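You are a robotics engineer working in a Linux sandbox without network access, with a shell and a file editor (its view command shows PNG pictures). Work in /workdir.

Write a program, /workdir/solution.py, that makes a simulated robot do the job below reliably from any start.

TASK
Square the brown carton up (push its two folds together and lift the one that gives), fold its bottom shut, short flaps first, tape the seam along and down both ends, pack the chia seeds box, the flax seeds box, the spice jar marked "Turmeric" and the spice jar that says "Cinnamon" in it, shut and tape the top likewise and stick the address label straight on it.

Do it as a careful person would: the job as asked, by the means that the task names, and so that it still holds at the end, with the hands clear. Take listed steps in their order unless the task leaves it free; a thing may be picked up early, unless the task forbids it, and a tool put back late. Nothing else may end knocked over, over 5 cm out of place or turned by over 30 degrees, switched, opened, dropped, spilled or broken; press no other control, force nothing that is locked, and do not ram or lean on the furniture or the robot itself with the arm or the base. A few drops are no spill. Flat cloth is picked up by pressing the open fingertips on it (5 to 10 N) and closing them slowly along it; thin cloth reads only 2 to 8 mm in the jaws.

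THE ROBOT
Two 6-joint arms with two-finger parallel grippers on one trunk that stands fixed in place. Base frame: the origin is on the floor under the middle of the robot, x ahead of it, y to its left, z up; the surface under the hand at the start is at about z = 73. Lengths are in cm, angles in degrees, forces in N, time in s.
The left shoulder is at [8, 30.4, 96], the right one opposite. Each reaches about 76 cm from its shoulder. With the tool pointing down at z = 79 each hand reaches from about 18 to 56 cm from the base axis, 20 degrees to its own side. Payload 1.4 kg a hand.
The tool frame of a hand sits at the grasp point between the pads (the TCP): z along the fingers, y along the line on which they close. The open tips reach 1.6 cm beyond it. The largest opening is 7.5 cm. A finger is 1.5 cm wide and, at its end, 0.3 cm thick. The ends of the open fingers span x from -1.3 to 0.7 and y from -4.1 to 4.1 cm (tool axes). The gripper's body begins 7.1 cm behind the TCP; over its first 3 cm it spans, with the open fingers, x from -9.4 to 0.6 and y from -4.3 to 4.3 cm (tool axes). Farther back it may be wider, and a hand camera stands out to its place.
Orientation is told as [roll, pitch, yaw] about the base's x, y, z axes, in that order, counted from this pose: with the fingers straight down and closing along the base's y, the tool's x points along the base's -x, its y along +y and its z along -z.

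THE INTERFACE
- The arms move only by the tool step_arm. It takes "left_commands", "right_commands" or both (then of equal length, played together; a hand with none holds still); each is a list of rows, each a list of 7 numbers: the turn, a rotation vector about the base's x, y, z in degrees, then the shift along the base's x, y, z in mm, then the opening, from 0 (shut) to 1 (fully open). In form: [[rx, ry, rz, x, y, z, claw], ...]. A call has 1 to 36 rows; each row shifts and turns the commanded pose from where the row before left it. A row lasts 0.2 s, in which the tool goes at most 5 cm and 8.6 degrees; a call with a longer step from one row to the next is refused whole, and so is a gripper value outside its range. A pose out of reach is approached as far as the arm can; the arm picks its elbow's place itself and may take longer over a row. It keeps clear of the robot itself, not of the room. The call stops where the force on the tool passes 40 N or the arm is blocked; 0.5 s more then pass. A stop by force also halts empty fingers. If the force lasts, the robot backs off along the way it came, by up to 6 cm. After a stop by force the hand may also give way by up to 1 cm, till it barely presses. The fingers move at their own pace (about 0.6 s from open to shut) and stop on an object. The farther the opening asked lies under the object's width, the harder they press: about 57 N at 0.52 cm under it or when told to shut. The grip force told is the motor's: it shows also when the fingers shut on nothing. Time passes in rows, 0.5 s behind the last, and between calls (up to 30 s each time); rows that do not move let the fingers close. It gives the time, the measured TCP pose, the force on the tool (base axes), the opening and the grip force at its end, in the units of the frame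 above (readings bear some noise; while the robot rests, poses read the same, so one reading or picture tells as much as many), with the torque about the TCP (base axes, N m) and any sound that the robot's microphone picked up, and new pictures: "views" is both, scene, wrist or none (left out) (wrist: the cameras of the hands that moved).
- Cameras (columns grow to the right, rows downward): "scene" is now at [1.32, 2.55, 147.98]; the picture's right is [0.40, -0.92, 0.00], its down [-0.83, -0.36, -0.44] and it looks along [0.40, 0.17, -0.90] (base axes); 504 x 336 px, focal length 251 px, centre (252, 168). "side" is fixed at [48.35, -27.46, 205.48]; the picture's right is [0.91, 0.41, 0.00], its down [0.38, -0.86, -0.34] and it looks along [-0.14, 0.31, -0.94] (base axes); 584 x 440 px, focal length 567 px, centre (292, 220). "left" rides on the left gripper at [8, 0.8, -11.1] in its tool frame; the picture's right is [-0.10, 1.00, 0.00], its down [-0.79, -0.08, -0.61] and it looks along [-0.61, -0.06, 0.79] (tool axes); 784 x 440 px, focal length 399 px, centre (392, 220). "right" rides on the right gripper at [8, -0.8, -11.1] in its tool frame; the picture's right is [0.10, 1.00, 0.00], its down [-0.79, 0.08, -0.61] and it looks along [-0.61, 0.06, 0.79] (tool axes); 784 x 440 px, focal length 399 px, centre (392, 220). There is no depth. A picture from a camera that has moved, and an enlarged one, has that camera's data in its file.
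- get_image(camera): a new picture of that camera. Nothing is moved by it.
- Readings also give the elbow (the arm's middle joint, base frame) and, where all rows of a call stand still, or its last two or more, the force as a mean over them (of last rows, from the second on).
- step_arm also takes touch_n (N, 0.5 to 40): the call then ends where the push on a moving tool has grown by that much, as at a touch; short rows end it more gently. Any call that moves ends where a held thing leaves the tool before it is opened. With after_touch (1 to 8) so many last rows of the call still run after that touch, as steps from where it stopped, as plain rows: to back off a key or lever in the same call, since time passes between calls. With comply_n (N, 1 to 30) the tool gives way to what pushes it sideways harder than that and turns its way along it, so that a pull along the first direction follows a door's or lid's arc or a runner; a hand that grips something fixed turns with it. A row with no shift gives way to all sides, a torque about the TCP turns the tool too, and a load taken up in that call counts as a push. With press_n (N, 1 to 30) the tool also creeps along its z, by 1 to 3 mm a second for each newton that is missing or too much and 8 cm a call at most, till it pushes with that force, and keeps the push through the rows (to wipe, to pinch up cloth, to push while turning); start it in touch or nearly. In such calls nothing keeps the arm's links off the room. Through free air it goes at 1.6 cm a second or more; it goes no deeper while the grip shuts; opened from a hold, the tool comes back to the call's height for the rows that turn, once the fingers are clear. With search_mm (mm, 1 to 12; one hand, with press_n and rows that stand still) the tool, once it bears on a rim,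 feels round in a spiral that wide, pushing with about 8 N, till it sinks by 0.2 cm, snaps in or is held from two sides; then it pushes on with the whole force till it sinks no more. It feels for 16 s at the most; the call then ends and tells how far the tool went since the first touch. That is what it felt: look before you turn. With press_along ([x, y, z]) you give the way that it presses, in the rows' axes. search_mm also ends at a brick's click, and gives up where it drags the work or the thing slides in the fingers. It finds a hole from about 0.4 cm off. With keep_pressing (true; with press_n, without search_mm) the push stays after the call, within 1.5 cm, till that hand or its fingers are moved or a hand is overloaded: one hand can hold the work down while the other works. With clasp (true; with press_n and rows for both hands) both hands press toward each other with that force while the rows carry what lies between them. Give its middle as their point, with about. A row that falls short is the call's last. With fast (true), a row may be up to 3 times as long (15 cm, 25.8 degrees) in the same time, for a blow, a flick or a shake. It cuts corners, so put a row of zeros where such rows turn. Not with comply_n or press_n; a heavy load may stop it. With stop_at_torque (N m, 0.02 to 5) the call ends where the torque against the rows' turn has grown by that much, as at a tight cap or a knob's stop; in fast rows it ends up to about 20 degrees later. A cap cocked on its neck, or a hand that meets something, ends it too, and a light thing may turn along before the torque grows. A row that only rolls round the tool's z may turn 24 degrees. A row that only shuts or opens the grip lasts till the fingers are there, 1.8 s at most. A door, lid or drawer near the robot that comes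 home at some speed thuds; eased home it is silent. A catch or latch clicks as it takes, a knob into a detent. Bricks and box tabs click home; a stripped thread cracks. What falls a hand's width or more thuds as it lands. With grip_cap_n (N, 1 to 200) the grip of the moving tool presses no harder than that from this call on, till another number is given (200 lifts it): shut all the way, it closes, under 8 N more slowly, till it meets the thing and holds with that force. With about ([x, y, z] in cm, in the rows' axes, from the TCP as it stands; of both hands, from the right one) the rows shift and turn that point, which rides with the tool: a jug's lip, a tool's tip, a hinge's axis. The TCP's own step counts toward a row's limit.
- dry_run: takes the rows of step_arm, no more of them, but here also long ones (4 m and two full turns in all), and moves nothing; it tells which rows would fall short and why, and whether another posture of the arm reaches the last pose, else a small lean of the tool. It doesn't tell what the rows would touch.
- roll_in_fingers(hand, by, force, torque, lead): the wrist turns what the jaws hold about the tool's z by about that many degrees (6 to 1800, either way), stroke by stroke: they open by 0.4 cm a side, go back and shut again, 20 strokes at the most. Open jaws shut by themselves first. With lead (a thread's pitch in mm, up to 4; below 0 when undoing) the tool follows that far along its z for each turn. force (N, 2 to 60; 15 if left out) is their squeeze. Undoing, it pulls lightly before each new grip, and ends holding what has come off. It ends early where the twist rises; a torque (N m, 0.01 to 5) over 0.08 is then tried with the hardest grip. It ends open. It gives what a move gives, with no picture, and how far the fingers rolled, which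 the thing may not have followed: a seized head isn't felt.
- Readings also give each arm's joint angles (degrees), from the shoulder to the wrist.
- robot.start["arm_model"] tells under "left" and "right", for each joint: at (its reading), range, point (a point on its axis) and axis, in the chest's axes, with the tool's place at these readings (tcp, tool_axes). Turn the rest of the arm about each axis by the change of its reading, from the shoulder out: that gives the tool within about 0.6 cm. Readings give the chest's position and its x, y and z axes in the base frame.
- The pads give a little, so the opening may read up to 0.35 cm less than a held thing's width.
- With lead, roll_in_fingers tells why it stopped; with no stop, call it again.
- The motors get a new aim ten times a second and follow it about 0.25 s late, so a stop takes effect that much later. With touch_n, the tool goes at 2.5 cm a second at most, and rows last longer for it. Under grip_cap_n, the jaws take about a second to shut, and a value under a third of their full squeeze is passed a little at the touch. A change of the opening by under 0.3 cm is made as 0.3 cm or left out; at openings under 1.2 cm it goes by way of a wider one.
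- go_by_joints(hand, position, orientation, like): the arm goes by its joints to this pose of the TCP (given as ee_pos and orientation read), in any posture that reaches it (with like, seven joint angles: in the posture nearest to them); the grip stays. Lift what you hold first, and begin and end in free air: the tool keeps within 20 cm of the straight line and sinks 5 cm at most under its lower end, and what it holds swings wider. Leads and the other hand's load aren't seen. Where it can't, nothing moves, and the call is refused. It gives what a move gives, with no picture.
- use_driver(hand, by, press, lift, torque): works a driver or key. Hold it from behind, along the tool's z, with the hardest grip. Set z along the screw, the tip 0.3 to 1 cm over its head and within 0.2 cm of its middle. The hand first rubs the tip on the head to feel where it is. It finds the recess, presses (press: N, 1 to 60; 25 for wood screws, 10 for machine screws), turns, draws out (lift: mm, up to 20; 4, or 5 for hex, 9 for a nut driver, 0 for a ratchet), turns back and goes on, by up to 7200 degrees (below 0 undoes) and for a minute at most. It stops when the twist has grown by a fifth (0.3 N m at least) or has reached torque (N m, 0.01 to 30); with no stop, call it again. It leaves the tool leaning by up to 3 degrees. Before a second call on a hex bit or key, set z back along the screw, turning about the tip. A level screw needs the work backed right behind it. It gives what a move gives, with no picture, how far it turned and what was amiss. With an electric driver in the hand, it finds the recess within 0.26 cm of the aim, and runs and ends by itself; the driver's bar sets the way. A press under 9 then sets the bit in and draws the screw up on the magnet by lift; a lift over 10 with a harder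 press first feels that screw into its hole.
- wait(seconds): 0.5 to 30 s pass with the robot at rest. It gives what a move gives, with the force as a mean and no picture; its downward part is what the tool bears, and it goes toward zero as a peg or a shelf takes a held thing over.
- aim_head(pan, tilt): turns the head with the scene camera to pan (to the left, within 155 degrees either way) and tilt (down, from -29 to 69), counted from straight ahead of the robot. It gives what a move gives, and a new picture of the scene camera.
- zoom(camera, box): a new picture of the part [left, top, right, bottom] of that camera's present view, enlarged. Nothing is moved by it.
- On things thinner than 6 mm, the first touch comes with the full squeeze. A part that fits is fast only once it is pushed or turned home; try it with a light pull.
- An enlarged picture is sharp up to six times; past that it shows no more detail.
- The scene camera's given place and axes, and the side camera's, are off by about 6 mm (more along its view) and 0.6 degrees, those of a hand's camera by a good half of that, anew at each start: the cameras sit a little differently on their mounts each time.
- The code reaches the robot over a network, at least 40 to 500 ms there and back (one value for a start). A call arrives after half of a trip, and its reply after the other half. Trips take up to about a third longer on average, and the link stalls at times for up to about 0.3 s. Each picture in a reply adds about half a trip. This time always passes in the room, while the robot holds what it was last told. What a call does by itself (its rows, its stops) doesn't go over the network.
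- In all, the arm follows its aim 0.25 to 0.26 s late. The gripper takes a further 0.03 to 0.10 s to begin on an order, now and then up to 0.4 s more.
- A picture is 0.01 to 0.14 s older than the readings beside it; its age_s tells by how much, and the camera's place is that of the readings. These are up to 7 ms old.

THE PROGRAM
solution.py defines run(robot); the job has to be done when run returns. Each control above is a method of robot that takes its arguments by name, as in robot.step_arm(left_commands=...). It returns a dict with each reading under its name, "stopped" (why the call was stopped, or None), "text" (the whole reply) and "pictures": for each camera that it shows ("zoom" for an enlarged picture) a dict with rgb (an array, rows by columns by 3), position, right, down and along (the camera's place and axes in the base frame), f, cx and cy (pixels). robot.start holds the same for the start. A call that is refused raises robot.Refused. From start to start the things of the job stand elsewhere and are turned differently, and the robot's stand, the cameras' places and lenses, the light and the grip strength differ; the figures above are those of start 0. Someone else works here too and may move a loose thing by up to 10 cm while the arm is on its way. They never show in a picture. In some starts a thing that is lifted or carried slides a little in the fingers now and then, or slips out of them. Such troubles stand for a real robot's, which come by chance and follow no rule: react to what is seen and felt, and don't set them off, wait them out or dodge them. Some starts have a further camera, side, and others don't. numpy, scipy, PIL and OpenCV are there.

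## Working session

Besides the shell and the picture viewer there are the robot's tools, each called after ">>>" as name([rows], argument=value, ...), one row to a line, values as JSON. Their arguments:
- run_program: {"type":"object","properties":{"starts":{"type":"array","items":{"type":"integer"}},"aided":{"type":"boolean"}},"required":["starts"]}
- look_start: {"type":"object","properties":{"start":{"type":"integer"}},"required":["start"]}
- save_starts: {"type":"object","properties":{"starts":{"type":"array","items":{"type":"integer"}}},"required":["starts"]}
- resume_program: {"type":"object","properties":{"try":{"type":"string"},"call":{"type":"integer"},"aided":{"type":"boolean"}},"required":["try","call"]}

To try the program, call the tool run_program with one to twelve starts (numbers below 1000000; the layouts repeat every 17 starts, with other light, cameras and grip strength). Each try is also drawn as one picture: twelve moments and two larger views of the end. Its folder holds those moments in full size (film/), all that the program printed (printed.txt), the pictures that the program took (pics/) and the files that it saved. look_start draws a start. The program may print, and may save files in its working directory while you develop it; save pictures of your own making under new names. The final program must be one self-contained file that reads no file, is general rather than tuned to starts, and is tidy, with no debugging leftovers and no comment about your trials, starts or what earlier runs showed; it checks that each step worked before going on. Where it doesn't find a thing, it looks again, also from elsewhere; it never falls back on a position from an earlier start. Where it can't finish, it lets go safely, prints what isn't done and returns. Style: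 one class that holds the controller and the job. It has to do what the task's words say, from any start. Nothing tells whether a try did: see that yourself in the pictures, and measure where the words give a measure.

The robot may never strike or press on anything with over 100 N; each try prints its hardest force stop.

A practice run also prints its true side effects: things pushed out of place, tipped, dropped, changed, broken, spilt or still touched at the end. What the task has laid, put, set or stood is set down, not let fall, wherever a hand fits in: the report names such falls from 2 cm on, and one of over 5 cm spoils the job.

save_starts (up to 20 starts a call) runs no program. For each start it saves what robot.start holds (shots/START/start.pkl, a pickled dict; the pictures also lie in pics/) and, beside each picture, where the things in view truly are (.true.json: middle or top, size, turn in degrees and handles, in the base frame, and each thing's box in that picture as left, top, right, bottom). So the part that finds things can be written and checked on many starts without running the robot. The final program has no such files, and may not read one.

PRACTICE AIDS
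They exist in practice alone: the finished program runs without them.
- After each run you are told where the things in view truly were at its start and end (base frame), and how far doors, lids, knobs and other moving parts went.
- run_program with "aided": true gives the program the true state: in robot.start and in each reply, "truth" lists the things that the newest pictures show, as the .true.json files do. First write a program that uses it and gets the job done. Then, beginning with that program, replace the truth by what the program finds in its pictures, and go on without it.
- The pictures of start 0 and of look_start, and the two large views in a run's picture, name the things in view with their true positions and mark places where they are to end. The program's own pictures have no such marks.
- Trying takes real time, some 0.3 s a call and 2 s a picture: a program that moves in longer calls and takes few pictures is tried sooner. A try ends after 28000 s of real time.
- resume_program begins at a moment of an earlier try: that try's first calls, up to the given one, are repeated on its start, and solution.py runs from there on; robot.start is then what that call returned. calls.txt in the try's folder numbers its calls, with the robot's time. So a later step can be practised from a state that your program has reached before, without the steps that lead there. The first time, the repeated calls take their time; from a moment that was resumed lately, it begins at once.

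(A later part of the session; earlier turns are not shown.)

```bash
cd /workdir && cat src/b_vision.py src/c_control.py
```

```text
# ---------------------------------------------------------------- fitting shapes to pictures

def tones(rgb):
    """Lightness, blueness and greenness; the last two hardly change with the strength of the light."""
    mix = np.array([[1 / 3, -1, -.5], [1 / 3, 0, 1], [1 / 3, 1, -.5]], np.float32)
    return np.log(rgb.astype(np.float32) + 8) @ mix


def edge_field(picture, blur):
    """How clearly an edge runs through each pixel, as a vector that points at twice the angle of its normal."""
    fields = picture.setdefault('fields', {})
    blur = max(.8, 2 ** (round(2 * math.log2(blur)) / 2))
    if blur not in fields:
        step = max(1, int(blur / 1.3))
        height, width = np.array(picture['rgb'].shape[:2]) // step
        image = tones(cv2.resize(picture['rgb'][:height * step, :width * step], (width, height),
                                 interpolation=cv2.INTER_AREA))
        image = cv2.GaussianBlur(image, (0, 0), blur / step) * np.float32((1, 2.5, 2))
        gx, gy = (cv2.Sobel(image, -1, *order) * math.hypot(blur, 1) / step / 3.2 for order in ((1, 0), (0, 1)))
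        tensor = np.stack([(gx * gx - gy * gy).sum(-1), 2 * (gx * gy).sum(-1), (gx * gx + gy * gy).sum(-1)], -1)
        tensor = cv2.GaussianBlur(tensor, (0, 0), .7)
        energy = tensor[..., 2]
        ridge = energy / (cv2.dilate(energy, np.ones((3, 3))) + 1e-9)
        fields[blur] = tensor[..., :2] * (ridge / (energy + .16**2))[..., None], step
    return fields[blur]


def box_edges(solid):
    points = corners(solid)
    return points[[(a, a | bit) for bit in (1, 2, 4) for a in range(8) if not a & bit], :]


def ring_edges(frame, centre, radius, count=24):
    angles = np.linspace(0, 360, count + 1)
    points = apply(frame, centre + radius * (1.004 * np.outer(cos(angles), X) + np.outer(sin(angles), Y)))
    return np.stack([points[:-1], points[1:]], 1)


def hidden(eye, points, solids, balls=None):
    """Which points lie behind boxes or balls."""
    result = np.zeros(len(points), bool)
    for frame, half in solids:
        start, way = (eye - frame[:3, 3]) @ frame[:3, :3], (points - eye) @ frame[:3, :3] + 1e-9
        ends = (np.array([-1, 1])[:, None, None] * np.maximum(half - .04, .001) - start) / way
        enter, leave = ends.min(0).max(-1), ends.max(0).min(-1)
        result |= (enter < leave) & (enter < .999) & (leave > 0)
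    if balls is not None:
        offsets = balls[0] - eye
        along = (unit(points - eye) @ offsets.T).clip(0, np.linalg.norm(points - eye, axis=1)[:, None])
        reached = eye + unit(points - eye)[:, None] * along[..., None]
        result |= (np.linalg.norm(reached - balls[0], axis=-1) < balls[1]).any(1)
    return result


def edge_points(picture, model, values, blur):
    """Points along the visible edges of a model, as a function of its values, and how well points fit those edges."""
    edges, solids = model(values)
    counts = np.ceil(np.linalg.norm(edges[:, 1] - edges[:, 0], axis=1) / max(.5, 1.5 * blur)).astype(int)
    which = np.repeat(np.arange(len(edges)), counts)
    share = np.concatenate([(np.arange(count) + .5) / count for count in counts])[:, None]
    points, direction = edges[which, 0] * (1 - share) + edges[which, 1] * share, unit(edges[which, 1] - edges[which, 0])
    depth = (points - picture['position']) @ picture['along']
    pixels = project(picture, points)
    tangent = (project(picture, points + .1 * direction) - pixels) * 10 * depth[:, None] / picture['f']
    seen = ((depth > 3) & (pixels > 2).all(1) & (pixels < np.array(picture['rgb'].shape[1::-1]) - 3).all(1)
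            & ~hidden(picture['position'], points, solids + picture.get('solids', []), picture.get('balls')))
    weights = np.linalg.norm(tangent[seen], axis=1).clip(0, 1)
    tangent = unit(tangent[seen])
    normal = np.stack([tangent[:, 1]**2 - tangent[:, 0]**2, -2 * tangent[:, 0] * tangent[:, 1]], -1)
    field, step = edge_field(picture, blur * picture['f'] / max(3, np.median(depth)))

    def points_at(other_values):
        lines = model(other_values)[0][which[seen]]
        return lines[:, 0] * (1 - share[seen]) + lines[:, 1] * share[seen]

    def score(moved_pixels):
        if not seen.any():
            return np.zeros(len(moved_pixels))
        return (sample(field, (moved_pixels + .5) / step - .5) * normal).sum(-1).clip(-.1, 1) @ weights

    return points_at, score, weights.sum()


def edge_scorer(picture, model, values, spread, blur):
    """A function that tells for many small changes of a model's values how well its edges fit, and its highest score."""
    points_at, score, weight = edge_points(picture, model, values, blur)
    pixels = project(picture, points_at(values))
    slopes = np.stack([project(picture, points_at(values + .02 * change)) - pixels for change in np.diag(spread)]) / .02
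    return lambda changes: score(pixels + np.tensordot(changes, slopes, 1)), weight


def scan(picture, model, values, offsets):
    """How well a model's edges fit when it is shifted by each of many offsets."""
    points_at, score, weight = edge_points(picture, model, values, .35)
    return score(project(picture, points_at(values).astype(np.float32) + offsets[:, None])) / (weight + 10)


def fit_model(pictures, model, guess, spread, blurs=(.7, .35, .18, .08), pull=.01):
    """Moves a model's values, each within about its spread, until its edges lie on those of the pictures.

    The model turns values into edges and the boxes that hide them. Returns the values and a score up to 1.
    """
    random = np.random.default_rng(0)
    guess, spread = np.array(guess, float), np.array(spread, float)
    values, reach, quality = guess, .8, 0
    for blur in blurs:
        scorers = [edge_scorer(picture, model, values, spread, blur) for picture in pictures]
        total = sum(weight for _, weight in scorers) + 10
        best, scatter = np.zeros(len(guess)), np.full(len(guess), reach)
        for count in (900, 300, 300, 200, 200, 200):
            trials = random.normal(size=(count, len(guess))) * scatter
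            alone = np.eye(len(guess))[random.integers(len(guess), size=count // 3)]
            trials[:count // 3] = alone * random.normal(size=alone.shape) * reach
            trials[0] = 0
            trials += best
            scores = sum(score(trials) for score, _ in scorers) / total
            order = np.argsort(pull * ((trials + (values - guess) / spread)**2).sum(1) - scores)[:12]
            best, quality = trials[order[0]], scores[order[0]]
            scatter = np.minimum(trials[order].std(0) + .1 * scatter, .8 * scatter)
        values, reach = values + best * spread, reach * .45
    return values, quality


def fit_best(pictures, model, guesses, spread, keep=3, blurs=(.7, .35, .18, .08)):
    """Fits from many guesses roughly, and from the best of those finely."""
    rough = sorted((fit_model(pictures, model, guess, spread, blurs[:2]) for guess in guesses), key=lambda f: -f[1])
    return max((fit_model(pictures, model, values, np.array(spread) / 3, blurs[1:]) for values, _ in rough[:keep]),
               key=lambda fit: fit[1])


def table_grid(low, high, pitch, height):
    return np.stack(np.meshgrid(np.arange(low[0], high[0], pitch), np.arange(low[1], high[1], pitch), height,
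                                indexing='ij'), -1)[:, :, 0]


def top_view(picture, points):
    """The tones that a picture shows at a grid of points; NaN where it does not show them."""
    depth = (points - picture['position']) @ picture['along']
    pixels = np.where(depth[..., None] > 1, project(picture, points), -9).clip(-9, 9999)
    size = (points[1, 0, 0] - points[0, 0, 0]) * picture['f'] / np.median(abs(depth))
    image = tones(sample(cv2.GaussianBlur(picture['rgb'], (0, 0), max(.3, .4 * size)), pixels))
    free = np.ones(picture['rgb'].shape[:2], np.float32)
    for centre, radius in zip(*picture.get('balls', ((), ()))):
        distance = (centre - picture['position']) @ picture['along']
        if distance > radius + 1:
            cv2.circle(free, project(picture, centre).astype(int).tolist(), int(radius * picture['f'] / distance), 0, -1)
    image[sample(free, pixels) < .99] = np.nan
    return image


def grain(image):
    """The fine pattern of a top view with its contrast evened out; 0 where nothing is known."""
    known = np.isfinite(image[..., 0]).astype(np.float32)
    light = np.nan_to_num(image[..., 0] + image[..., 1])
    fine, coarse = (cv2.GaussianBlur(light, (0, 0), s) / (cv2.GaussianBlur(known, (0, 0), s) + 1e-6) for s in (.9, 4.5))
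    return np.tanh((fine - coarse) / .05) * cv2.erode(known, np.ones((3, 3)))


def match_patches(pattern, reference, half, reach):
    """For patches of a pattern: their row and column, their shift in the reference, and how firmly it is fixed."""
    matches = []
    margin = half + reach
    for i, j in zip(*grid(*(range(margin, size - margin, half) for size in pattern.shape))):
        patch = pattern[i - half:i + half + 1, j - half:j + half + 1]
        window = reference[i - margin:i + margin + 1, j - margin:j + margin + 1]
        if (patch != 0).mean() < .6 or (window != 0).mean() < .6:
            continue
        fit = cv2.matchTemplate(window, patch, cv2.TM_CCOEFF_NORMED)
        u, v = np.unravel_index(fit.argmax(), fit.shape)
        if fit[u, v] > .35 and 0 < min(u, v) and max(u, v) < 2 * reach:
            peak = fit[u - 1:u + 2, v - 1:v + 2].astype(float)
            mixed = (peak[0, 2] + peak[2, 0] - peak[0, 0] - peak[2, 2]) / 4
            bend = np.array([[-np.diff(peak[:, 1], 2)[0], mixed], [mixed, -np.diff(peak[1], 2)[0]]])
            strengths, axes = np.linalg.eigh(bend)
            if strengths[0] > .002:
                rise = np.array([peak[2, 1] - peak[0, 1], peak[1, 2] - peak[1, 0]]) / 2
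                offset = np.array([u, v]) - reach + np.linalg.solve(bend, rise).clip(-1, 1)
                matches.append((i, j, offset, np.sqrt(np.minimum(strengths / .1, 1))[:, None] * axes.T))
    return matches


def best_places(evidence, points, size, count, against=2.5, yaws=range(0, 180, 5)):
    """Where (x, y, yaw) a rectangle covers more of the evidence than a band around it does."""
    pitch = points[1, 0, 0] - points[0, 0, 0]
    reach = int((np.hypot(*size) / 2 + against) / pitch) + 1
    u, v = np.mgrid[-reach:reach + 1, -reach:reach + 1] * pitch
    scores = []
    for yaw in yaws:
        beyond = np.maximum(abs(u * cos(yaw) + v * sin(yaw)) - size[0] / 2, abs(v * cos(yaw) - u * sin(yaw)) - size[1] / 2)
        inside, band = beyond < 0, (beyond >= 0) & (beyond < against)
        kernel = inside / inside.sum() - band / band.sum()
        scores.append(cv2.filter2D(np.nan_to_num(evidence).astype(np.float32), -1, kernel.astype(np.float32)))
    scores, places = np.array(scores), []
    for _ in range(count):
        k, i, j = np.unravel_index(scores.argmax(), scores.shape)
        places.append(np.array([*points[i, j, :2], yaws[k]]))
        scores[:, np.linalg.norm(points - points[i, j], axis=-1) < .8 * min(size)] = -9
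    return places


class CartonPacker:
    """Controls the two arms and does the job."""

    def __init__(self, robot):
        self.robot = robot
        self.reading = robot.start
        self.random = np.random.default_rng(0)
        self.heard = ''
        # What the calibration finds: the joints' offsets and give under load, and how bases and cameras sit.
        self.errors = {hand: np.zeros(10) for hand in SIDE}
        self.base_error = {hand: np.eye(4) for hand in SIDE}
        self.mount_error = {hand: np.eye(4) for hand in SIDE}
        self.head_error = np.eye(4)
        self.head = None
        # What each arm was last told: as the controller knows it, and as pose and wrench in the room.
        self.told = {hand: self.read_pose(hand) for hand in SIDE}
        self.aim = {hand: (self.hand_pose(hand), np.zeros(6)) for hand in SIDE}
        self.opening = {hand: self.reading[hand + '_gripper_width'] for hand in SIDE}
        self.load = {hand: None for hand in SIDE}
        # Obstacles by name, each a list of boxes.
        self.solids = {
            'table': [box(np.eye(4), (10, -120, 50), (150, 120, TABLE))],
            'robot': [box(np.eye(4), (-30, -43, 80), (15, 43, 89.5)), box(np.eye(4), (-14, -5, 88), (0, 5, 145)),
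                      box(np.eye(4), (-14, -11, 139), (7, 11, 160))],
            'room': [box(np.eye(4), (-30, 68, 50), (150, 120, 200)), box(np.eye(4), (80, -120, 50), (150, 120, 200))],
            'unknown': [box(np.eye(4), (10, -120, 50), (150, 120, 83)), box(np.eye(4), (62, -12, 50), (99, 60, 105))]}
        self.carton = None
        self.things = {}
        self.wood = None
        self.table_edge = None
        self.gun_home = None
        self.label_plan = None
        self.packed = {}

    # ------------------------------------------------------------ readings and kinematics

    def call(self, name, **arguments):
        reply = getattr(self.robot, name)(**arguments)
        if 'left_ee_pos' in reply:
            self.reading = reply
        self.heard += ''.join(line for line in reply['text'].splitlines() if line.startswith('heard'))
        return reply

    def read_pose(self, hand):
        rotation = Rotation.from_euler('xyz', self.reading[hand + '_orientation'], degrees=True).as_matrix()
        return pose(rotation @ DOWN, self.reading[hand + '_ee_pos'])

    @staticmethod
    def joint_error(hand, angles, errors):
        return errors[:6] + np.r_[0, errors[6:10], 0] * own_weight(hand, angles)

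    def hand_angles(self, hand):
        angles = inverse(hand, self.read_pose(hand))[0]
        return angles + self.joint_error(hand, angles, self.errors[hand])

    def pose_at(self, hand, angles):
        return self.base_error[hand] @ forward(hand, angles)[0]

    def hand_pose(self, hand):
        """Where the hand truly is."""
        return self.pose_at(hand, self.hand_angles(hand))

    def fingertip(self, hand):
        return apply(self.hand_pose(hand), TIP * Z)

    def width(self, hand):
        return self.reading[hand + '_gripper_width']

    def solve(self, hand, frames):
        """True joint angles for poses, and their margin to the limits and to full stretch in degrees."""
        angles, slack = inverse(hand, np.linalg.inv(self.base_error[hand]) @ frames)
        read = angles - self.errors[hand][:6]
        margin = np.minimum(read - LOWER - (0, 0, 0, 0, 6, 0), UPPER - (0, 0, 0, 0, 6, 0) - read).min(-1)
        return angles, np.minimum(margin, 8 * slack)

    def aimed_angles(self, hand):
        return self.solve(hand, self.aim[hand][0])[0]

    # ------------------------------------------------------------ keeping clear

    def balls(self, hand, angles=None, opening=None):
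        angles = self.aimed_angles(hand) if angles is None else angles
        opening = self.opening[hand] if opening is None else opening
        load = self.load[hand]['balls'] if self.load[hand] else np.zeros((0, 4))
        centres, radii = arm_balls(hand, angles, opening, load)
        return apply(self.base_error[hand], centres), radii

    def obstacles(self, without=()):
        solids = dict(self.solids)
        if self.carton and 'carton' not in without:
            solids.update({name: [panel] for name, panel in carton_panels(self.carton).items()})
            solids['packed'] = [goods_solid(name in JARS, self.carton['frame'] @ place) for name, place in self.packed.items()]
        return [solid for name, group in solids.items() if name not in without for solid in group]

    def clearance(self, hand, angles, obstacles, opening=None, tips=0, other=None):
        """The room around an arm in each posture; so many balls from each fingertip up do not count.

        other holds the other arm's balls, as it stands if left out; () leaves that arm out.
        """
        centres, radii = self.balls(hand, angles, opening)
        centres, radii = centres[..., 2 * tips:, :], radii[2 * tips:]
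        room = np.full(centres.shape[:-2], 9.)
        flat = centres.reshape(-1, 3)
        low, high = flat.min(0) - 9, flat.max(0) + 9
        for solid in obstacles:
            extent = corners(solid).reshape(-1, 3)
            if (extent.max(0) > low).all() and (extent.min(0) < high).all():
                room = np.minimum(room, (box_distance(centres[..., :-2, :], solid) - radii[:-2]).min(-1))
        other = self.along(OTHER[hand], self.aim[OTHER[hand]][0]) if other is None else other
        own = (centres[..., -4:, :], radii[-4:] - .5)
        pairs = [(centres[..., :-13, :], radii[:-13], *own)] + ([(centres, widened(radii), *other)] if other else [])
        for mine, my_radii, theirs, their_radii in pairs:
            square = ((mine**2).sum(-1)[..., :, None] + (theirs**2).sum(-1)[..., None, :]
                      - 2 * mine @ np.swapaxes(theirs, -1, -2))
            gaps = np.sqrt(np.maximum(square, 0)) - my_radii[:, None] - their_radii
            room = np.minimum(room, gaps.min((-1, -2)) - .5)
        return room

    def rate(self, hand, candidates, obstacles, **options):
        """How comfortably the arm passes each row of poses: below 0 it cannot, 1 is ample."""
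        angles, margin = self.solve(hand, candidates)
        jump = abs(np.diff(angles, axis=1)).max((1, 2), initial=0)
        rating = np.minimum(np.minimum((margin.min(1) - 1) / 8, (100 - jump) / 20), 1.)
        hopeful = np.flatnonzero(rating > -.5)
        for part in np.array_split(hopeful, len(hopeful) * candidates.shape[1] // 1500 + 1):
            if len(part):
                room = self.clearance(hand, angles[part], obstacles, **options).min(1)
                rating[part] = np.minimum(rating[part], room / 1.2)
        return rating

    def best(self, what, rating, cost=0):
        """The index of the best of the rated ways to do something."""
        if rating.max() <= -.15:
            raise Trouble('found no way to ' + what)
        return int(np.argmax(np.where(rating > min(.2, rating.max() - .05), rating - cost, -np.inf)))

    def best_plan(self, what, plans):
        return plans[self.best(what, *np.array([(plan['rating'], plan['cost']) for plan in plans]).T)]

    def choose(self, what, hand, candidates, obstacles, cost=0, **options):
        return candidates[self.best(what, self.rate(hand, candidates, obstacles, **options), cost)]

    def along(self, hand, frames, opening=None):
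        """An arm's balls at each of some poses."""
        centres, radii = self.balls(hand, self.solve(hand, frames)[0], opening)
        return centres, widened(radii)

    def plan(self, hand, start, goal, obstacles):
        """Joint angles at the corners of a free way (two trees of postures grown towards each other)."""
        weights = np.array([.7, .7, .6, .4, .35, .25])
        ends = np.array([start, goal])
        end_room = self.clearance(hand, ends, obstacles) - .25

        def free(a, b):
            steps = int(np.linalg.norm((b - a) * weights) / 1.2) + 2
            way = a + (b - a) * np.linspace(0, 1, steps)[:, None]
            from_ends = np.linalg.norm((way[:, None] - ends) * weights, axis=-1)
            needed = np.minimum((end_room + .12 * np.maximum(from_ends - 2, 0)).min(1), 2.5)
            return (self.clearance(hand, way, obstacles) >= needed).all()

        way = [start, goal] if free(start, goal) else None
        trees = [[[start]], [[goal]]]
        low, high = LOWER + self.errors[hand][:6] + 8, UPPER + self.errors[hand][:6] - 8
        for attempt in range(1500):
            if way:
                break
            grown, met = trees[attempt % 2], trees[1 - attempt % 2]
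            spread = self.random.uniform(8, 50)
            wish = start + (goal - start) * self.random.uniform() + self.random.normal(0, spread, 6) + (0, -10, 0, 0, 0, 0)
            wish = np.clip(wish, low + (0, 0, 15, 0, 8, 0), high - (0, 0, 0, 0, 8, 0))
            branch = min(grown, key=lambda b: np.linalg.norm((b[-1] - wish) * weights))
            wish = branch[-1] + (wish - branch[-1]) * min(1, 35 / np.linalg.norm((wish - branch[-1]) * weights))
            if free(branch[-1], wish):
                grown.append(branch + [wish])
                for twig in sorted(met, key=lambda b: np.linalg.norm((b[-1] - wish) * weights))[:2]:
                    if free(wish, twig[-1]):
                        way = (grown[-1] + twig[::-1])[::-1 if attempt % 2 else 1]
                        break
        if not way:
            raise Trouble(f'found no free way for the {hand} arm')
        for _ in range(12 if len(way) > 2 else 0):
            a, b = np.sort(self.random.uniform(-.5, len(way) - .5, 2)).clip(0, len(way) - 1)
            first, last = (way[int(t)] + (way[math.ceil(t)] - way[int(t)]) * (t % 1) for t in (a, b))
            if math.ceil(b) - int(a) > 1 and free(first, last):
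                way = way[:math.ceil(a)] + [first, last] + way[int(b) + 1:]
        return way

    # ------------------------------------------------------------ moving

    def follow(self, ways, step=2., hold=1, openings=None, **options):
        """Leads hands through waypoints, each a pose or (pose, wrench that the hand exerts about its TCP).

        The joints are soft, so a wrench is made by aiming each joint as far beyond its place as it will give.
        """
        traces = {hand: [self.aim[hand]] for hand in ways}
        for waypoints in zip(*ways.values()):
            legs, count = {}, 1
            for hand, waypoint in zip(ways, waypoints):
                first, pushed = traces[hand][-1]
                last, push = waypoint if isinstance(waypoint, tuple) else (waypoint, np.zeros(6))
                turned, moved = between(first, last), last[:3, 3] - first[:3, 3]
                legs[hand] = first, pushed, turned, moved, push - pushed
                effort = np.linalg.norm((push - pushed) * (1, 1, 1, .05, .05, .05))
                count = max(count, math.ceil(np.linalg.norm(moved) / step + effort / 2.5 - 1e-6),
                            math.ceil(np.linalg.norm(turned) / min(7, 3 + 2 * step) + effort / 5 - 1e-6))
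            for hand, (first, pushed, turned, moved, more) in legs.items():
                traces[hand] += [(pose(spin(turned * t) @ first[:3, :3], first[:3, 3] + moved * t), pushed + more * t)
                                 for t in np.arange(1, count + 1) / count]
        self.opening.update(openings or {})
        targets = {hand: self.commands(hand, trace[1:] + trace[-1:] * hold) for hand, trace in traces.items()}
        reply = self.send(targets, options)
        self.aim.update({hand: trace[-1] for hand, trace in traces.items()})
        return reply

    def commands(self, hand, trace):
        """The poses to tell the controller so that the hand takes the poses and exerts the wrenches."""
        frames, wrenches = np.array([t[0] for t in trace]), np.array([t[1] for t in trace])
        angles, margin = self.solve(hand, frames)
        if margin.min() < -10:
            raise Trouble(f'the {hand} arm cannot reach that far')
        if self.load[hand]:
            lift = self.load[hand]['weight'] * Z
            wrenches[:, :3] += lift
            wrenches[:, 3:] += np.cross(frames[:, :3, :3] @ self.load[hand]['centre'], lift)
        angles = angles + joint_torques(hand, angles, wrenches) / STIFFNESS \
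            - self.joint_error(hand, angles, self.errors[hand])
        return forward(hand, np.clip(angles, LOWER + (.5, .5, 16, .5, 2, .5), UPPER - (.5, .5, .5, .5, 2, .5)))[0]

    def send(self, targets, options):
        """Turns the poses into rows and plays them."""
        moves = {}
        for hand, frames in targets.items():
            before = np.concatenate([self.told[hand][None], frames[:-1]])
            moves[hand] = np.hstack([between(before, frames), 10 * (frames - before)[:, :3, 3]])
        splits = np.max([np.maximum(np.linalg.norm(move[:, :3], axis=1) / 8.4, np.linalg.norm(move[:, 3:], axis=1) / 49)
                         for move in moves.values()], 0).astype(int) + 1
        rows = {hand: [[*row, min(1., self.opening[hand] / FULL_OPENING)]
                       for row in np.repeat(move / splits[:, None], splits, 0).round(5).tolist()]
                for hand, move in moves.items()}
        total = int(splits.sum())
        for part in np.array_split(np.arange(total), math.ceil(total / 36)):
            reply = self.call('step_arm', **{hand + '_commands': rows[hand][part[0]:part[-1] + 1] for hand in rows},
                              **options)
            if reply['stopped'] or 'out of reach' in reply['text']:
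                for hand in rows:
                    self.told[hand], self.aim[hand] = self.read_pose(hand), (self.hand_pose(hand), np.zeros(6))
                raise Trouble('an arm was stopped: ' + str(reply['stopped'] or 'out of reach'))
        self.told.update({hand: frames[-1] for hand, frames in targets.items()})
        return reply

    def move(self, hand, *waypoints, opening=None, **options):
        return self.follow({hand: waypoints}, openings=None if opening is None else {hand: opening}, **options)

    def grip(self, hand, opening, hold=3, **options):
        return self.move(hand, self.aim[hand], opening=opening, hold=hold, **options)

    def steer(self, hand, frames, step=1., limit=1.3):
        """Leads a hand through poses and makes up at each for what friction held it back by. Returns that correction."""
        correction = np.eye(4)
        for frame in frames:
            self.move(hand, frame @ correction, step=step, hold=2)
            lag = np.linalg.inv(self.hand_pose(hand)) @ frame
            self.note('steer', frame[:3, :3] @ lag[:3, 3], between(self.hand_pose(hand), frame))
            if np.linalg.norm(apply(lag, TIP * Z) - TIP * Z) > limit:
                raise Trouble(f'something is in the way of the {hand} hand')
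            correction = correction @ lag
        return correction

    def travel(self, hand, goal, opening=None, without=(), **options):
        """Takes a hand to a pose round all that is in its way."""
        if opening is not None and abs(opening - self.opening[hand]) > .05:
            self.grip(hand, opening, hold=1)
        angles = self.solve(hand, goal)[0]
        way = self.plan(hand, self.aimed_angles(hand), angles, self.obstacles(without))
        frames = []
        for a, b in zip(way, way[1:]):
            fine = self.pose_at(hand, a + (b - a) * np.linspace(0, 1, 12)[:, None])
            count = max(np.linalg.norm(np.diff(fine[:, :3, 3], axis=0), axis=1).sum() / 3.4,
                        np.linalg.norm(between(fine[:-1], fine[1:]), axis=1).sum() / 6, abs(b - a).max() / 7)
            if count > .01:
                speeds = np.r_[.5, np.ones(math.ceil(count) - 1), .5]
                frames += list(self.pose_at(hand, a + (b - a) * (np.cumsum(speeds) / speeds.sum())[:, None]))
        return self.move(hand, *frames, goal, step=4.5, **options)

    def park(self, *hands):
        for hand in hands or SIDE:
            goal = standing(20, 55 * SIDE[hand], 60 * SIDE[hand], 100) @ pose(DOWN)
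            if not np.allclose(goal, self.aim[hand][0], atol=.01):
                self.travel(hand, goal, hold=0)
```

```bash
cd /workdir && cat src/d_capture.py src/e_calibrate.py src/f_survey.py
```

```text
    def photo(self, points, scale=3):
        """An enlarged picture of the head camera that shows the points, put together from tiles of equal exposure."""
        size = np.array(self.head['rgb'].shape[1::-1])
        tile, overlap = size // scale, 3
        pixels = project(self.head, points)
        low, high = np.clip(pixels.min(0), 0, size), np.clip(pixels.max(0), 0, size)
        counts = np.maximum(np.ceil((high - low - overlap) / (tile - overlap)), 1).astype(int)
        extent = np.minimum(counts * (tile - overlap) + overlap, size)
        origin = np.clip((low + high - extent) / 2, 0, size - extent).astype(int)
        image = np.full((*(extent[::-1] * scale), 3), np.nan, np.float32)
        for index in itertools.product(*map(range, counts)):
            corner = np.minimum(index * (tile - overlap), extent - tile)
            part = self.call('zoom', camera='scene', box=np.r_[origin + corner, origin + corner + tile].tolist())
            part = cv2.resize(part['pictures']['zoom']['rgb'], tuple(tile * scale)).astype(np.float32)
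            (left, top), (right, bottom) = corner * scale, (corner + tile) * scale
            window = image[top:bottom, left:right]
            shared = (window.max(-1) < 245) & (part.max(-1) < 245)
            window[:] = part * window[shared].sum(0) / part[shared].sum(0) if shared.sum() > 50 else part
        image *= min(1.6, 235 / np.percentile(image, 99.5))
        picture = dict(self.head, rgb=image.clip(0, 255).astype(np.uint8), f=self.head['f'] * scale,
                       cx=(self.head['cx'] - origin[0]) * scale, cy=(self.head['cy'] - origin[1]) * scale)
        return seen_from(picture, camera_pose(picture) @ self.head_error)

    def overview(self):
        return self.photo(corners(box(np.eye(4), (17, -78, TABLE), (72, 58, TABLE + 4))))

    def hand_views(self, hand, target, count=8):
        """Pictures of the table around a point from the hand's camera in many different postures."""
        n = 6000
        along = unit(self.random.uniform((-.1, -1.2, -1), (1.3, 1.2, -1), (n, 3)))
        tips = target + self.random.uniform((-20, -16, 14), (8, 16, 27), (n, 3))
        frames = tool(along, self.random.normal(size=(n, 3)) * (1, 1, 0), tips)
        eye, gaze = apply(frames, (8, 0, -11)), frames[:, :3, :3] @ unit((-.45, 0, .9))
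        spot = eye + gaze * ((TABLE - eye[:, 2]) / np.minimum(gaze[:, 2], -.1))[:, None]
        frames = frames[(gaze[:, 2] < -.68) & (np.linalg.norm(spot - target, axis=1) < 10) & (eye[:, 2] > 94)]
        angles, margin = self.solve(hand, frames)
        angles = angles[(margin > 8) & (angles[:, 1] > -35) & (angles[:, 2] < 145)]
        angles = angles[self.clearance(hand, angles, self.obstacles()) > 3.5]
        chosen = [0]
        while len(chosen) < count:
            apart = np.linalg.norm((angles[:, None] - angles[chosen]) * (1, 1, 1, 1, 1, .5), axis=-1)
            chosen.append(int(apart.min(1).argmax()))
        views = []
        while chosen:
            nearest = min(chosen, key=lambda k: abs(angles[k] - self.aimed_angles(hand)).max())
            chosen.remove(nearest)
            reply = self.travel(hand, self.pose_at(hand, angles[nearest]), FULL_OPENING, hold=2, views='wrist')
            views.append(dict(reply['pictures'][hand], hand=hand, read=self.read_pose(hand)))
        self.park(hand)
        return views


    def touch_table(self, hand):
        """The joint angles read while the shut fingertips rest on the table, at two bare spots."""
        spots = np.column_stack(grid(np.arange(max(self.table_edge + 3, 28), 58, 1.), np.arange(-40, 5, 1.), [TABLE]))
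        room = np.min([box_distance(spots, solid) for solid in self.obstacles(['table', 'robot', 'room'])], 0)
        spots, touches = spots[room > 1.5], []
        for wish in (30, -18 + 8 * SIDE[hand]), (50, -18 + 8 * SIDE[hand]):
            near = spots[np.linalg.norm(spots[:, :2] - wish, axis=1).argsort()[:120:4]]
            index, roll, lean = grid(np.arange(len(near)), np.arange(0, 360, 45), [0, 20, 35])
            out = unit(near[index] * (1, 1, 0) - (6, 30 * SIDE[hand], 0))
            grips = tool(out * sin(lean)[:, None] - np.outer(cos(lean), Z), out, near[index]) @ turn(Z, roll)
            above, down = self.choose('touch the table', hand, shift([4 * Z, 0 * Z]) @ grips[:, None], self.obstacles(['table']),
                                      index / 30 + lean / 30, opening=0, tips=4)
            self.travel(hand, above, 0, hold=0)
            self.move(hand, shift(Z) @ down, pushing(shift(-.4 * Z) @ down, -2 * Z), step=.6, hold=2)
            self.note('touch', self.fingertip(hand))
            touches.append((hand, inverse(hand, self.read_pose(hand))[0]))
            self.move(hand, above, hold=0)
        self.park(hand)
        return touches

    def calibrate(self, reference, views, touches=()):
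        """Finds the errors of the head camera and of both arms from the table's pattern in all their pictures."""
        per_arm = [1, 1.5, 1.5, 3, 2, 5, .08, .12, .4, .3, 1.2, .6, .5, .6, 1, 0, .45, .45, .45, .35, .35, .35]
        spread = np.array([.7, .7, 1.2, .6, .6, .6] + 2 * per_arm)
        angles = {hand: inverse(hand, np.array([view['read'] for view in views if view['hand'] == hand]))[0]
                  for hand in SIDE}
        mounts = np.array([np.linalg.inv(view['read']) @ camera_pose(view) for view in views])

        def slip(values, about):
            return shift(values[:3] + about) @ pose(spin(values[3:6])) @ shift(-np.array(about))

        def unpack(values):
            values = values * spread
            return slip(values, (0, 0, 0)), {
                hand: (part[:10], slip(part[10:], (6, 30 * SIDE[hand], 92)), slip(part[16:], (8, 0, -11)))
                for hand, part in zip(SIDE, values[6:].reshape(2, -1))}

        def cameras(values):
            head_error, arms = unpack(values)
            hands = [base @ forward(hand, angles[hand] + self.joint_error(hand, angles[hand], errors))[0] @ mount
                     for hand, (errors, base, mount) in arms.items()]
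            return seen_from(reference, camera_pose(reference) @ head_error), np.concatenate(hands) @ mounts

        def lowest_point(values, hand, read):
            errors, base, _ = unpack(values)[1][hand]
            frame = base @ forward(hand, read + self.joint_error(hand, read, errors))[0]
            return corners(box(frame, (-.7, -.3, 0), (.6, .3, TIP)))[:, 2].min() - TABLE

        def misfit(values, tolerance):
            head, eyes = cameras(values)
            way = (eyes[which, :3, :3] @ directions[..., None])[..., 0]
            spots = eyes[which, :3, 3] + way * ((heights - eyes[which, 2, 3]) / way[:, 2])[:, None]
            apart = (firmness @ (spots - on_level(head, targets, heights))[:, :2, None])[..., 0] / pitch
            return np.r_[(apart / (1 + (apart**2).sum(1, keepdims=True) / tolerance**2)**.38).ravel(), values * 1.5,
                         [60 * lowest_point(values, *touch) for touch in touches]]

        values = np.zeros(len(spread))
        for pitch, half, reach in ((.35, 17, 20), (.25, 16, 9), (.14, 18, 6), (.11, 20, 4)):
            head, eyes = cameras(values)
            points = table_grid((12, -62), (82, 26), pitch, TABLE)
            for panel in carton_panels(self.carton).values():
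                over = box_distance(points * (1, 1, 0) + panel[0][2, 3] * Z, panel) < .4
                points[over, 2] = np.maximum(points[over, 2], panel[0][2, 3] + BOARD / 2)
            image = top_view(head, points)
            if pitch < .2:
                raised = abs(self.paleness(image) - .1) > .55
                image[cv2.dilate(raised.astype(np.uint8), np.ones((7, 7))) > 0] = np.nan
            pattern, found = grain(image), []
            for k, view in enumerate(views):
                centres, radii = hand_balls(FULL_OPENING)
                picture = dict(seen_from(view, eyes[k]),
                               balls=(apply(eyes[k] @ np.linalg.inv(mounts[k]), centres), radii * 1.2 + .6))
                image = top_view(picture, points)
                image[np.linalg.norm(points - picture['position'], axis=-1) > 50] = np.nan
                found += [(k, (points[i, j] - eyes[k, :3, 3]) @ eyes[k, :3, :3], points[i, j, 2],
                           project(head, points[i, j] + np.r_[offset * pitch, 0]), firm)
                          for i, j, offset, firm in match_patches(grain(image), pattern, half, reach)]
            if len(found) < 60:
                raise Trouble('the hand cameras show too little of the table')
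            which, directions, heights, targets, firmness = map(np.array, zip(*found))
            for tolerance in (8, 2) if reach > 15 else (1,):
                values = least_squares(misfit, values, args=(tolerance,), ftol=1e-4, max_nfev=25).x
        left_over = np.linalg.norm(misfit(values, 99)[:2 * len(which)].reshape(-1, 2), axis=1) * pitch
        if any(np.median(left_over[(which < len(angles['left'])) == left]) > .15 for left in (True, False)):
            raise Trouble('the pictures of head and hands do not agree')
        self.note('cal', np.median(left_over), values[:6] * spread[:6], np.array([lowest_point(values, *touch) for touch in touches]))
        self.head_error, arms = unpack(values)
        for hand in SIDE:
            self.errors[hand], self.base_error[hand], self.mount_error[hand] = arms[hand]
            self.aim[hand] = self.hand_pose(hand), np.zeros(6)

    def paleness(self, image):
        """0 for the table's wood, about .35 for the carton and 1 for the trays."""
        return (image[..., 1] - self.wood[1]) / .57

    # ------------------------------------------------------------ finding things

    def take_tone_of_wood(self, picture):
        image = top_view(picture, table_grid((24, -70), (72, 45), .5, TABLE))
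        self.wood = np.nanmedian(image[abs(image[..., 1] - np.nanpercentile(image[..., 1], 30)) < .06], 0)

    def find_furniture(self, picture):
        """The trays, the table's near edge and the card that stands behind the goods."""
        points = table_grid((16, -80), (80, 60), .5, TABLE + .3)
        image = top_view(picture, points)
        paleness = self.paleness(image)
        bare = (abs(paleness[:, abs(points[0, :, 1] + 18) < 12] - .1) < .4).mean(1) > .6
        self.table_edge = points[np.flatnonzero(~bare[:50]).max(initial=0) + 1, 0, 0]
        on_table = np.isfinite(paleness) & (points[..., 0] > self.table_edge)
        places = best_places(np.where(on_table, (abs(paleness - .1) > .45) - .5, -.3), points, TRAY_SIZE, 6, 1.5)
        fits = [fit_model([picture], tray_model, place, (1.5, 1.5, 4)) for place in places if 25 < place[0] < 64]
        self.solids['trays'] = []
        for side in (1, -1):
            values, quality = max((fit for fit in fits if side * (fit[0][1] + 18) > 0), key=lambda f: f[1], default=(0, 0))
            if quality < .25:
                raise Trouble('did not find the trays')
            self.solids['trays'] += tray_model(values)[1]
        off_trays = np.min([box_distance(points, tray) for tray in self.solids['trays']], 0) > 1
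        bright = (paleness > .7) & (image[..., 0] > self.wood[0] - .1) & off_trays & (abs(points[..., 1] - 12) < 18)
        bright = cv2.morphologyEx((bright & (points[..., 0] > 50)).astype(np.uint8), cv2.MORPH_OPEN, np.ones((3, 3)))
        foot = points[bright.argmax(0), np.arange(bright.shape[1])][bright.any(0)]
        self.solids['card'] = []
        if len(foot) > 20:
            half = len(foot) // 2
            steps = foot[half:2 * half] - foot[:half]
            slope = np.median(steps[:, 0] / steps[:, 1])
            frame = standing(np.median(foot[:, 0] - slope * foot[:, 1]), 0, -math.degrees(math.atan(slope)))
            self.solids['card'] = [box(frame, (-.5, foot[0, 1] - 3, 0), (25, 50, 30))]

    def find_flat_carton(self, picture):
        self.take_tone_of_wood(picture)
        points = table_grid((18, -60), (76, 20), .4, TABLE + .8)
        paleness = self.paleness(top_view(picture, points))
        evidence = np.where(paleness > .65, -.1, paleness.clip(-.2, .4))
        guesses = [(x - WIDTH / 2 * cos(yaw - half_turn), y - WIDTH / 2 * sin(yaw - half_turn), yaw - half_turn)
                   for x, y, yaw in best_places(evidence, points, (LENGTH + WIDTH, HEIGHT + 2 * FLAP), 2)
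                   for half_turn in (0, 180)]
        values, quality = fit_best([picture], lambda v: outline(carton_panels(lying_carton(*v, 2)).values()), guesses,
                                   (1, 1, 4), keep=2)
        if quality < .2:
            raise Trouble('did not find the carton')
        self.carton = lying_carton(*values, 2)

    def find_gun(self, picture):
        points = table_grid((18, -80), (76, -20), .4, GUN_LEVEL)
        orange = (self.paleness(top_view(picture, points)) < -.6).astype(np.float32)
        (x, y, _), = best_places(orange, points, (11, 11), 1, yaws=[0])
        guesses = [(*(x, y) - apply(turn(Z, yaw), ROLL)[:2], yaw) for yaw in range(-60, 61, 12)]
        values, quality = fit_best([picture], lying_gun_model, guesses, (1.5, 1.5, 5))
        if quality < .35:
            raise Trouble('did not find the tape gun')
        self.things['tape gun'] = values
        self.solids['tape gun'] = gun_solids(standing(*values, GUN_LEVEL))

    def floor_at(self, x, y):
        """The level on which things stand at these places."""
        points = np.stack(np.broadcast_arrays(x, y, TRAY_FLOOR), -1)
        return np.where(box_distance(points.reshape(-1, 3), self.solids['trays'][0]) < 0, TRAY_FLOOR, TABLE).reshape(np.shape(x))

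    def place_of(self, name):
        """A frame in the middle of a thing's foot."""
        x, y, yaw = self.things[name]
        return standing(x, y, yaw, self.floor_at(x, y))

    def model_of(self, name, near):
        floor = self.floor_at(*near[:2])
        return lambda values: THINGS[name][2](values, floor)

    def note_thing(self, name, values):
        self.things[name] = values
        self.solids[name] = (self.model_of(name, values)(values)[1] if name == 'label'
                             else [goods_solid(name in JARS, self.place_of(name))])

    def find_thing(self, name, picture):
        """Looks for one of the goods, or for the label, on and around their tray."""
        level, tone, model, yaws = THINGS[name]
        tray = self.solids['trays'][0]
        middle = tray[0][:2, 3]
        points = table_grid(middle - 28, middle + 28, .5, level)
        off_tray = box_distance(points * (1, 1, 0) + TABLE * Z, tray)
        image = cv2.GaussianBlur(top_view(picture, points), (0, 0), 1.4)
        image -= np.median(image[(off_tray < .1) & (abs(self.paleness(image) - 1) < .3)], 0)
        points, image = points[off_tray < 6], image[off_tray < 6]
        likeness = -.5 * np.nan_to_num(np.linalg.norm((image - tone) * (.4, 1, 2), axis=-1), nan=1)
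        others = [solid for other in (*THINGS, 'card') if other != name for solid in self.solids.get(other, [])]
        for solid in others:
            likeness[box_distance(points - Z, solid) < 1] = -1
        points, likeness = points[likeness > -.3], likeness[likeness > -.3]
        if not len(points):
            raise Trouble('did not find the ' + name)
        scores = np.array([scan(picture, model, np.r_[middle, yaw], points - (*middle, level)) for yaw in yaws]) + likeness
        found = []
        for _ in range(4):
            k, i = np.unravel_index(scores.argmax(), scores.shape)
            scores[abs(wrap(np.subtract(yaws, yaws[k]), len(yaws) * 15))[:, None] + 20 * np.linalg.norm(points - points[i], axis=1) < 45] = -9
            values, quality = fit_model([dict(picture, solids=others)], self.model_of(name, points[i]),
                                        (*points[i, :2], yaws[k]), (.6, .6, 8), (.3, .15, .08))
            found.append((quality + likeness[i], values))
        quality, values = max(found, key=lambda fit: fit[0])
        if quality < .1:
            raise Trouble('did not find the ' + name)
        self.note_thing(name, values)

    def survey(self):
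        """Looks the table over, calibrates cameras and arms, and finds everything."""
        self.head = self.call('aim_head', pan=-5, tilt=63)['pictures']['scene']
        self.park()
        reference = self.overview()
        self.find_flat_carton(reference)
        target = np.array([42, -18, TABLE])
        views = self.hand_views('left', target) + self.hand_views('right', target)
        self.calibrate(reference, views)
        self.find_all(seen_from(reference, camera_pose(reference) @ self.head_error))
        self.solids['unknown'] = []
        self.calibrate(reference, views, self.touch_table('left') + self.touch_table('right'))
        self.find_all(self.overview())

    def find_all(self, picture):
        self.find_flat_carton(picture)
        self.find_furniture(picture)
        self.find_gun(picture)
        for name in THINGS:
            self.find_thing(name, picture)

    def look(self, points, scale=3):
        """A picture of the points from the head that knows what hides them."""
        balls = [self.balls(hand, self.hand_angles(hand), self.width(hand)) for hand in SIDE]
        return dict(self.photo(points, scale), balls=tuple(np.concatenate(part) for part in zip(*balls)))

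    def clear_view(self, points):
        """Takes the arms out of the head's sight of the points."""
        for hand in SIDE:
            centres, radii = self.balls(hand)
            if hidden(self.head['position'], points, [], (centres, radii + 1.5)).any():
                self.park(hand)

    def measure_carton(self, reach=2., turned=4., skew=3., flaps=0., picture=None):
        """Corrects the carton's pose, skew and upper flaps, which may be off by so much. Returns how well they fit."""
        carton = self.carton
        points = np.concatenate([corners(panel) for panel in carton_panels(carton).values()])
        middle = points.mean(0)
        if not picture:
            self.clear_view(points)
            picture = self.look(middle + (points - middle) * (1.1 + reach / 15))
        picture['solids'] = [solid for name in (*THINGS, 'tape gun') for solid in self.solids[name]]

        def changed(values):
            return dict(carton, frame=shift((*values[:2], 0)) @ turn(Z, values[2], middle) @ carton['frame'],
                        skew=carton['skew'] + values[3], upper=carton['upper'] + values[4:])

        def model(values):
            return outline(carton_panels(changed(values)).values())

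        steps = np.arange(-2 * reach, 2 * reach + .1, .6)
        offsets = np.column_stack(grid(steps, steps, [0]))
        guesses = []
        for yaw in np.linspace(-2, 2, 2 * int(turned / 2) + 1) * turned:
            scores = scan(picture, model, np.r_[0, 0, yaw, np.zeros(5)], offsets)
            guesses.append((scores.max(), np.r_[offsets[scores.argmax(), :2], yaw, np.zeros(5)]))
        guesses = [guess for _, guess in sorted(guesses, key=lambda guess: -guess[0])[:3]] + [np.zeros(8)]
        spread = np.r_[.8, .8, 3, skew, np.broadcast_to(flaps, 4)] + .01
        values, quality = fit_best([picture], model, guesses, spread, keep=2)
        self.carton = changed(values)
        return quality

    def find_carton(self, *postures):
        """Searches far and wide for the carton in any of some states. Returns how well the best one fits."""
        self.park()
        picture = self.photo(corners(box(np.eye(4), (20, -42, TABLE), (68, 12, TABLE + 20))))
        steps = np.arange(-13, 13.1, .65)
        offsets, guesses, fits = np.column_stack(grid(steps, steps, [0])), [], []
        for carton in postures:
            middle = np.mean([frame[:3, 3] for frame in wall_frames(carton)], 0)
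            for yaw in np.arange(-84, 91, 6):
                frame = turn(Z, yaw, middle) @ carton['frame']
                scores = scan(picture, lambda _: outline(carton_panels(dict(carton, frame=frame)).values()), None, offsets)
                guesses.append((scores.max() - abs(yaw) / 5000, dict(carton, frame=shift(offsets[scores.argmax()]) @ frame)))
        for _, self.carton in sorted(guesses, key=lambda guess: -guess[0])[:4]:
            fits.append((self.measure_carton(.6, 2, flaps=12 * (self.carton['upper'] < 89), picture=picture), self.carton))
        quality, self.carton = max(fits, key=lambda fit: fit[0])
        return quality

    def check_carton(self, *others, **spreads):
        """Measures the carton. If it is not as expected it is searched for, also in other states."""
        expected = self.carton
        quality = self.measure_carton(**spreads)
        if quality < .24:
            measured = self.carton
            if self.find_carton(expected, *others) < quality + .02:
                self.carton = measured
```

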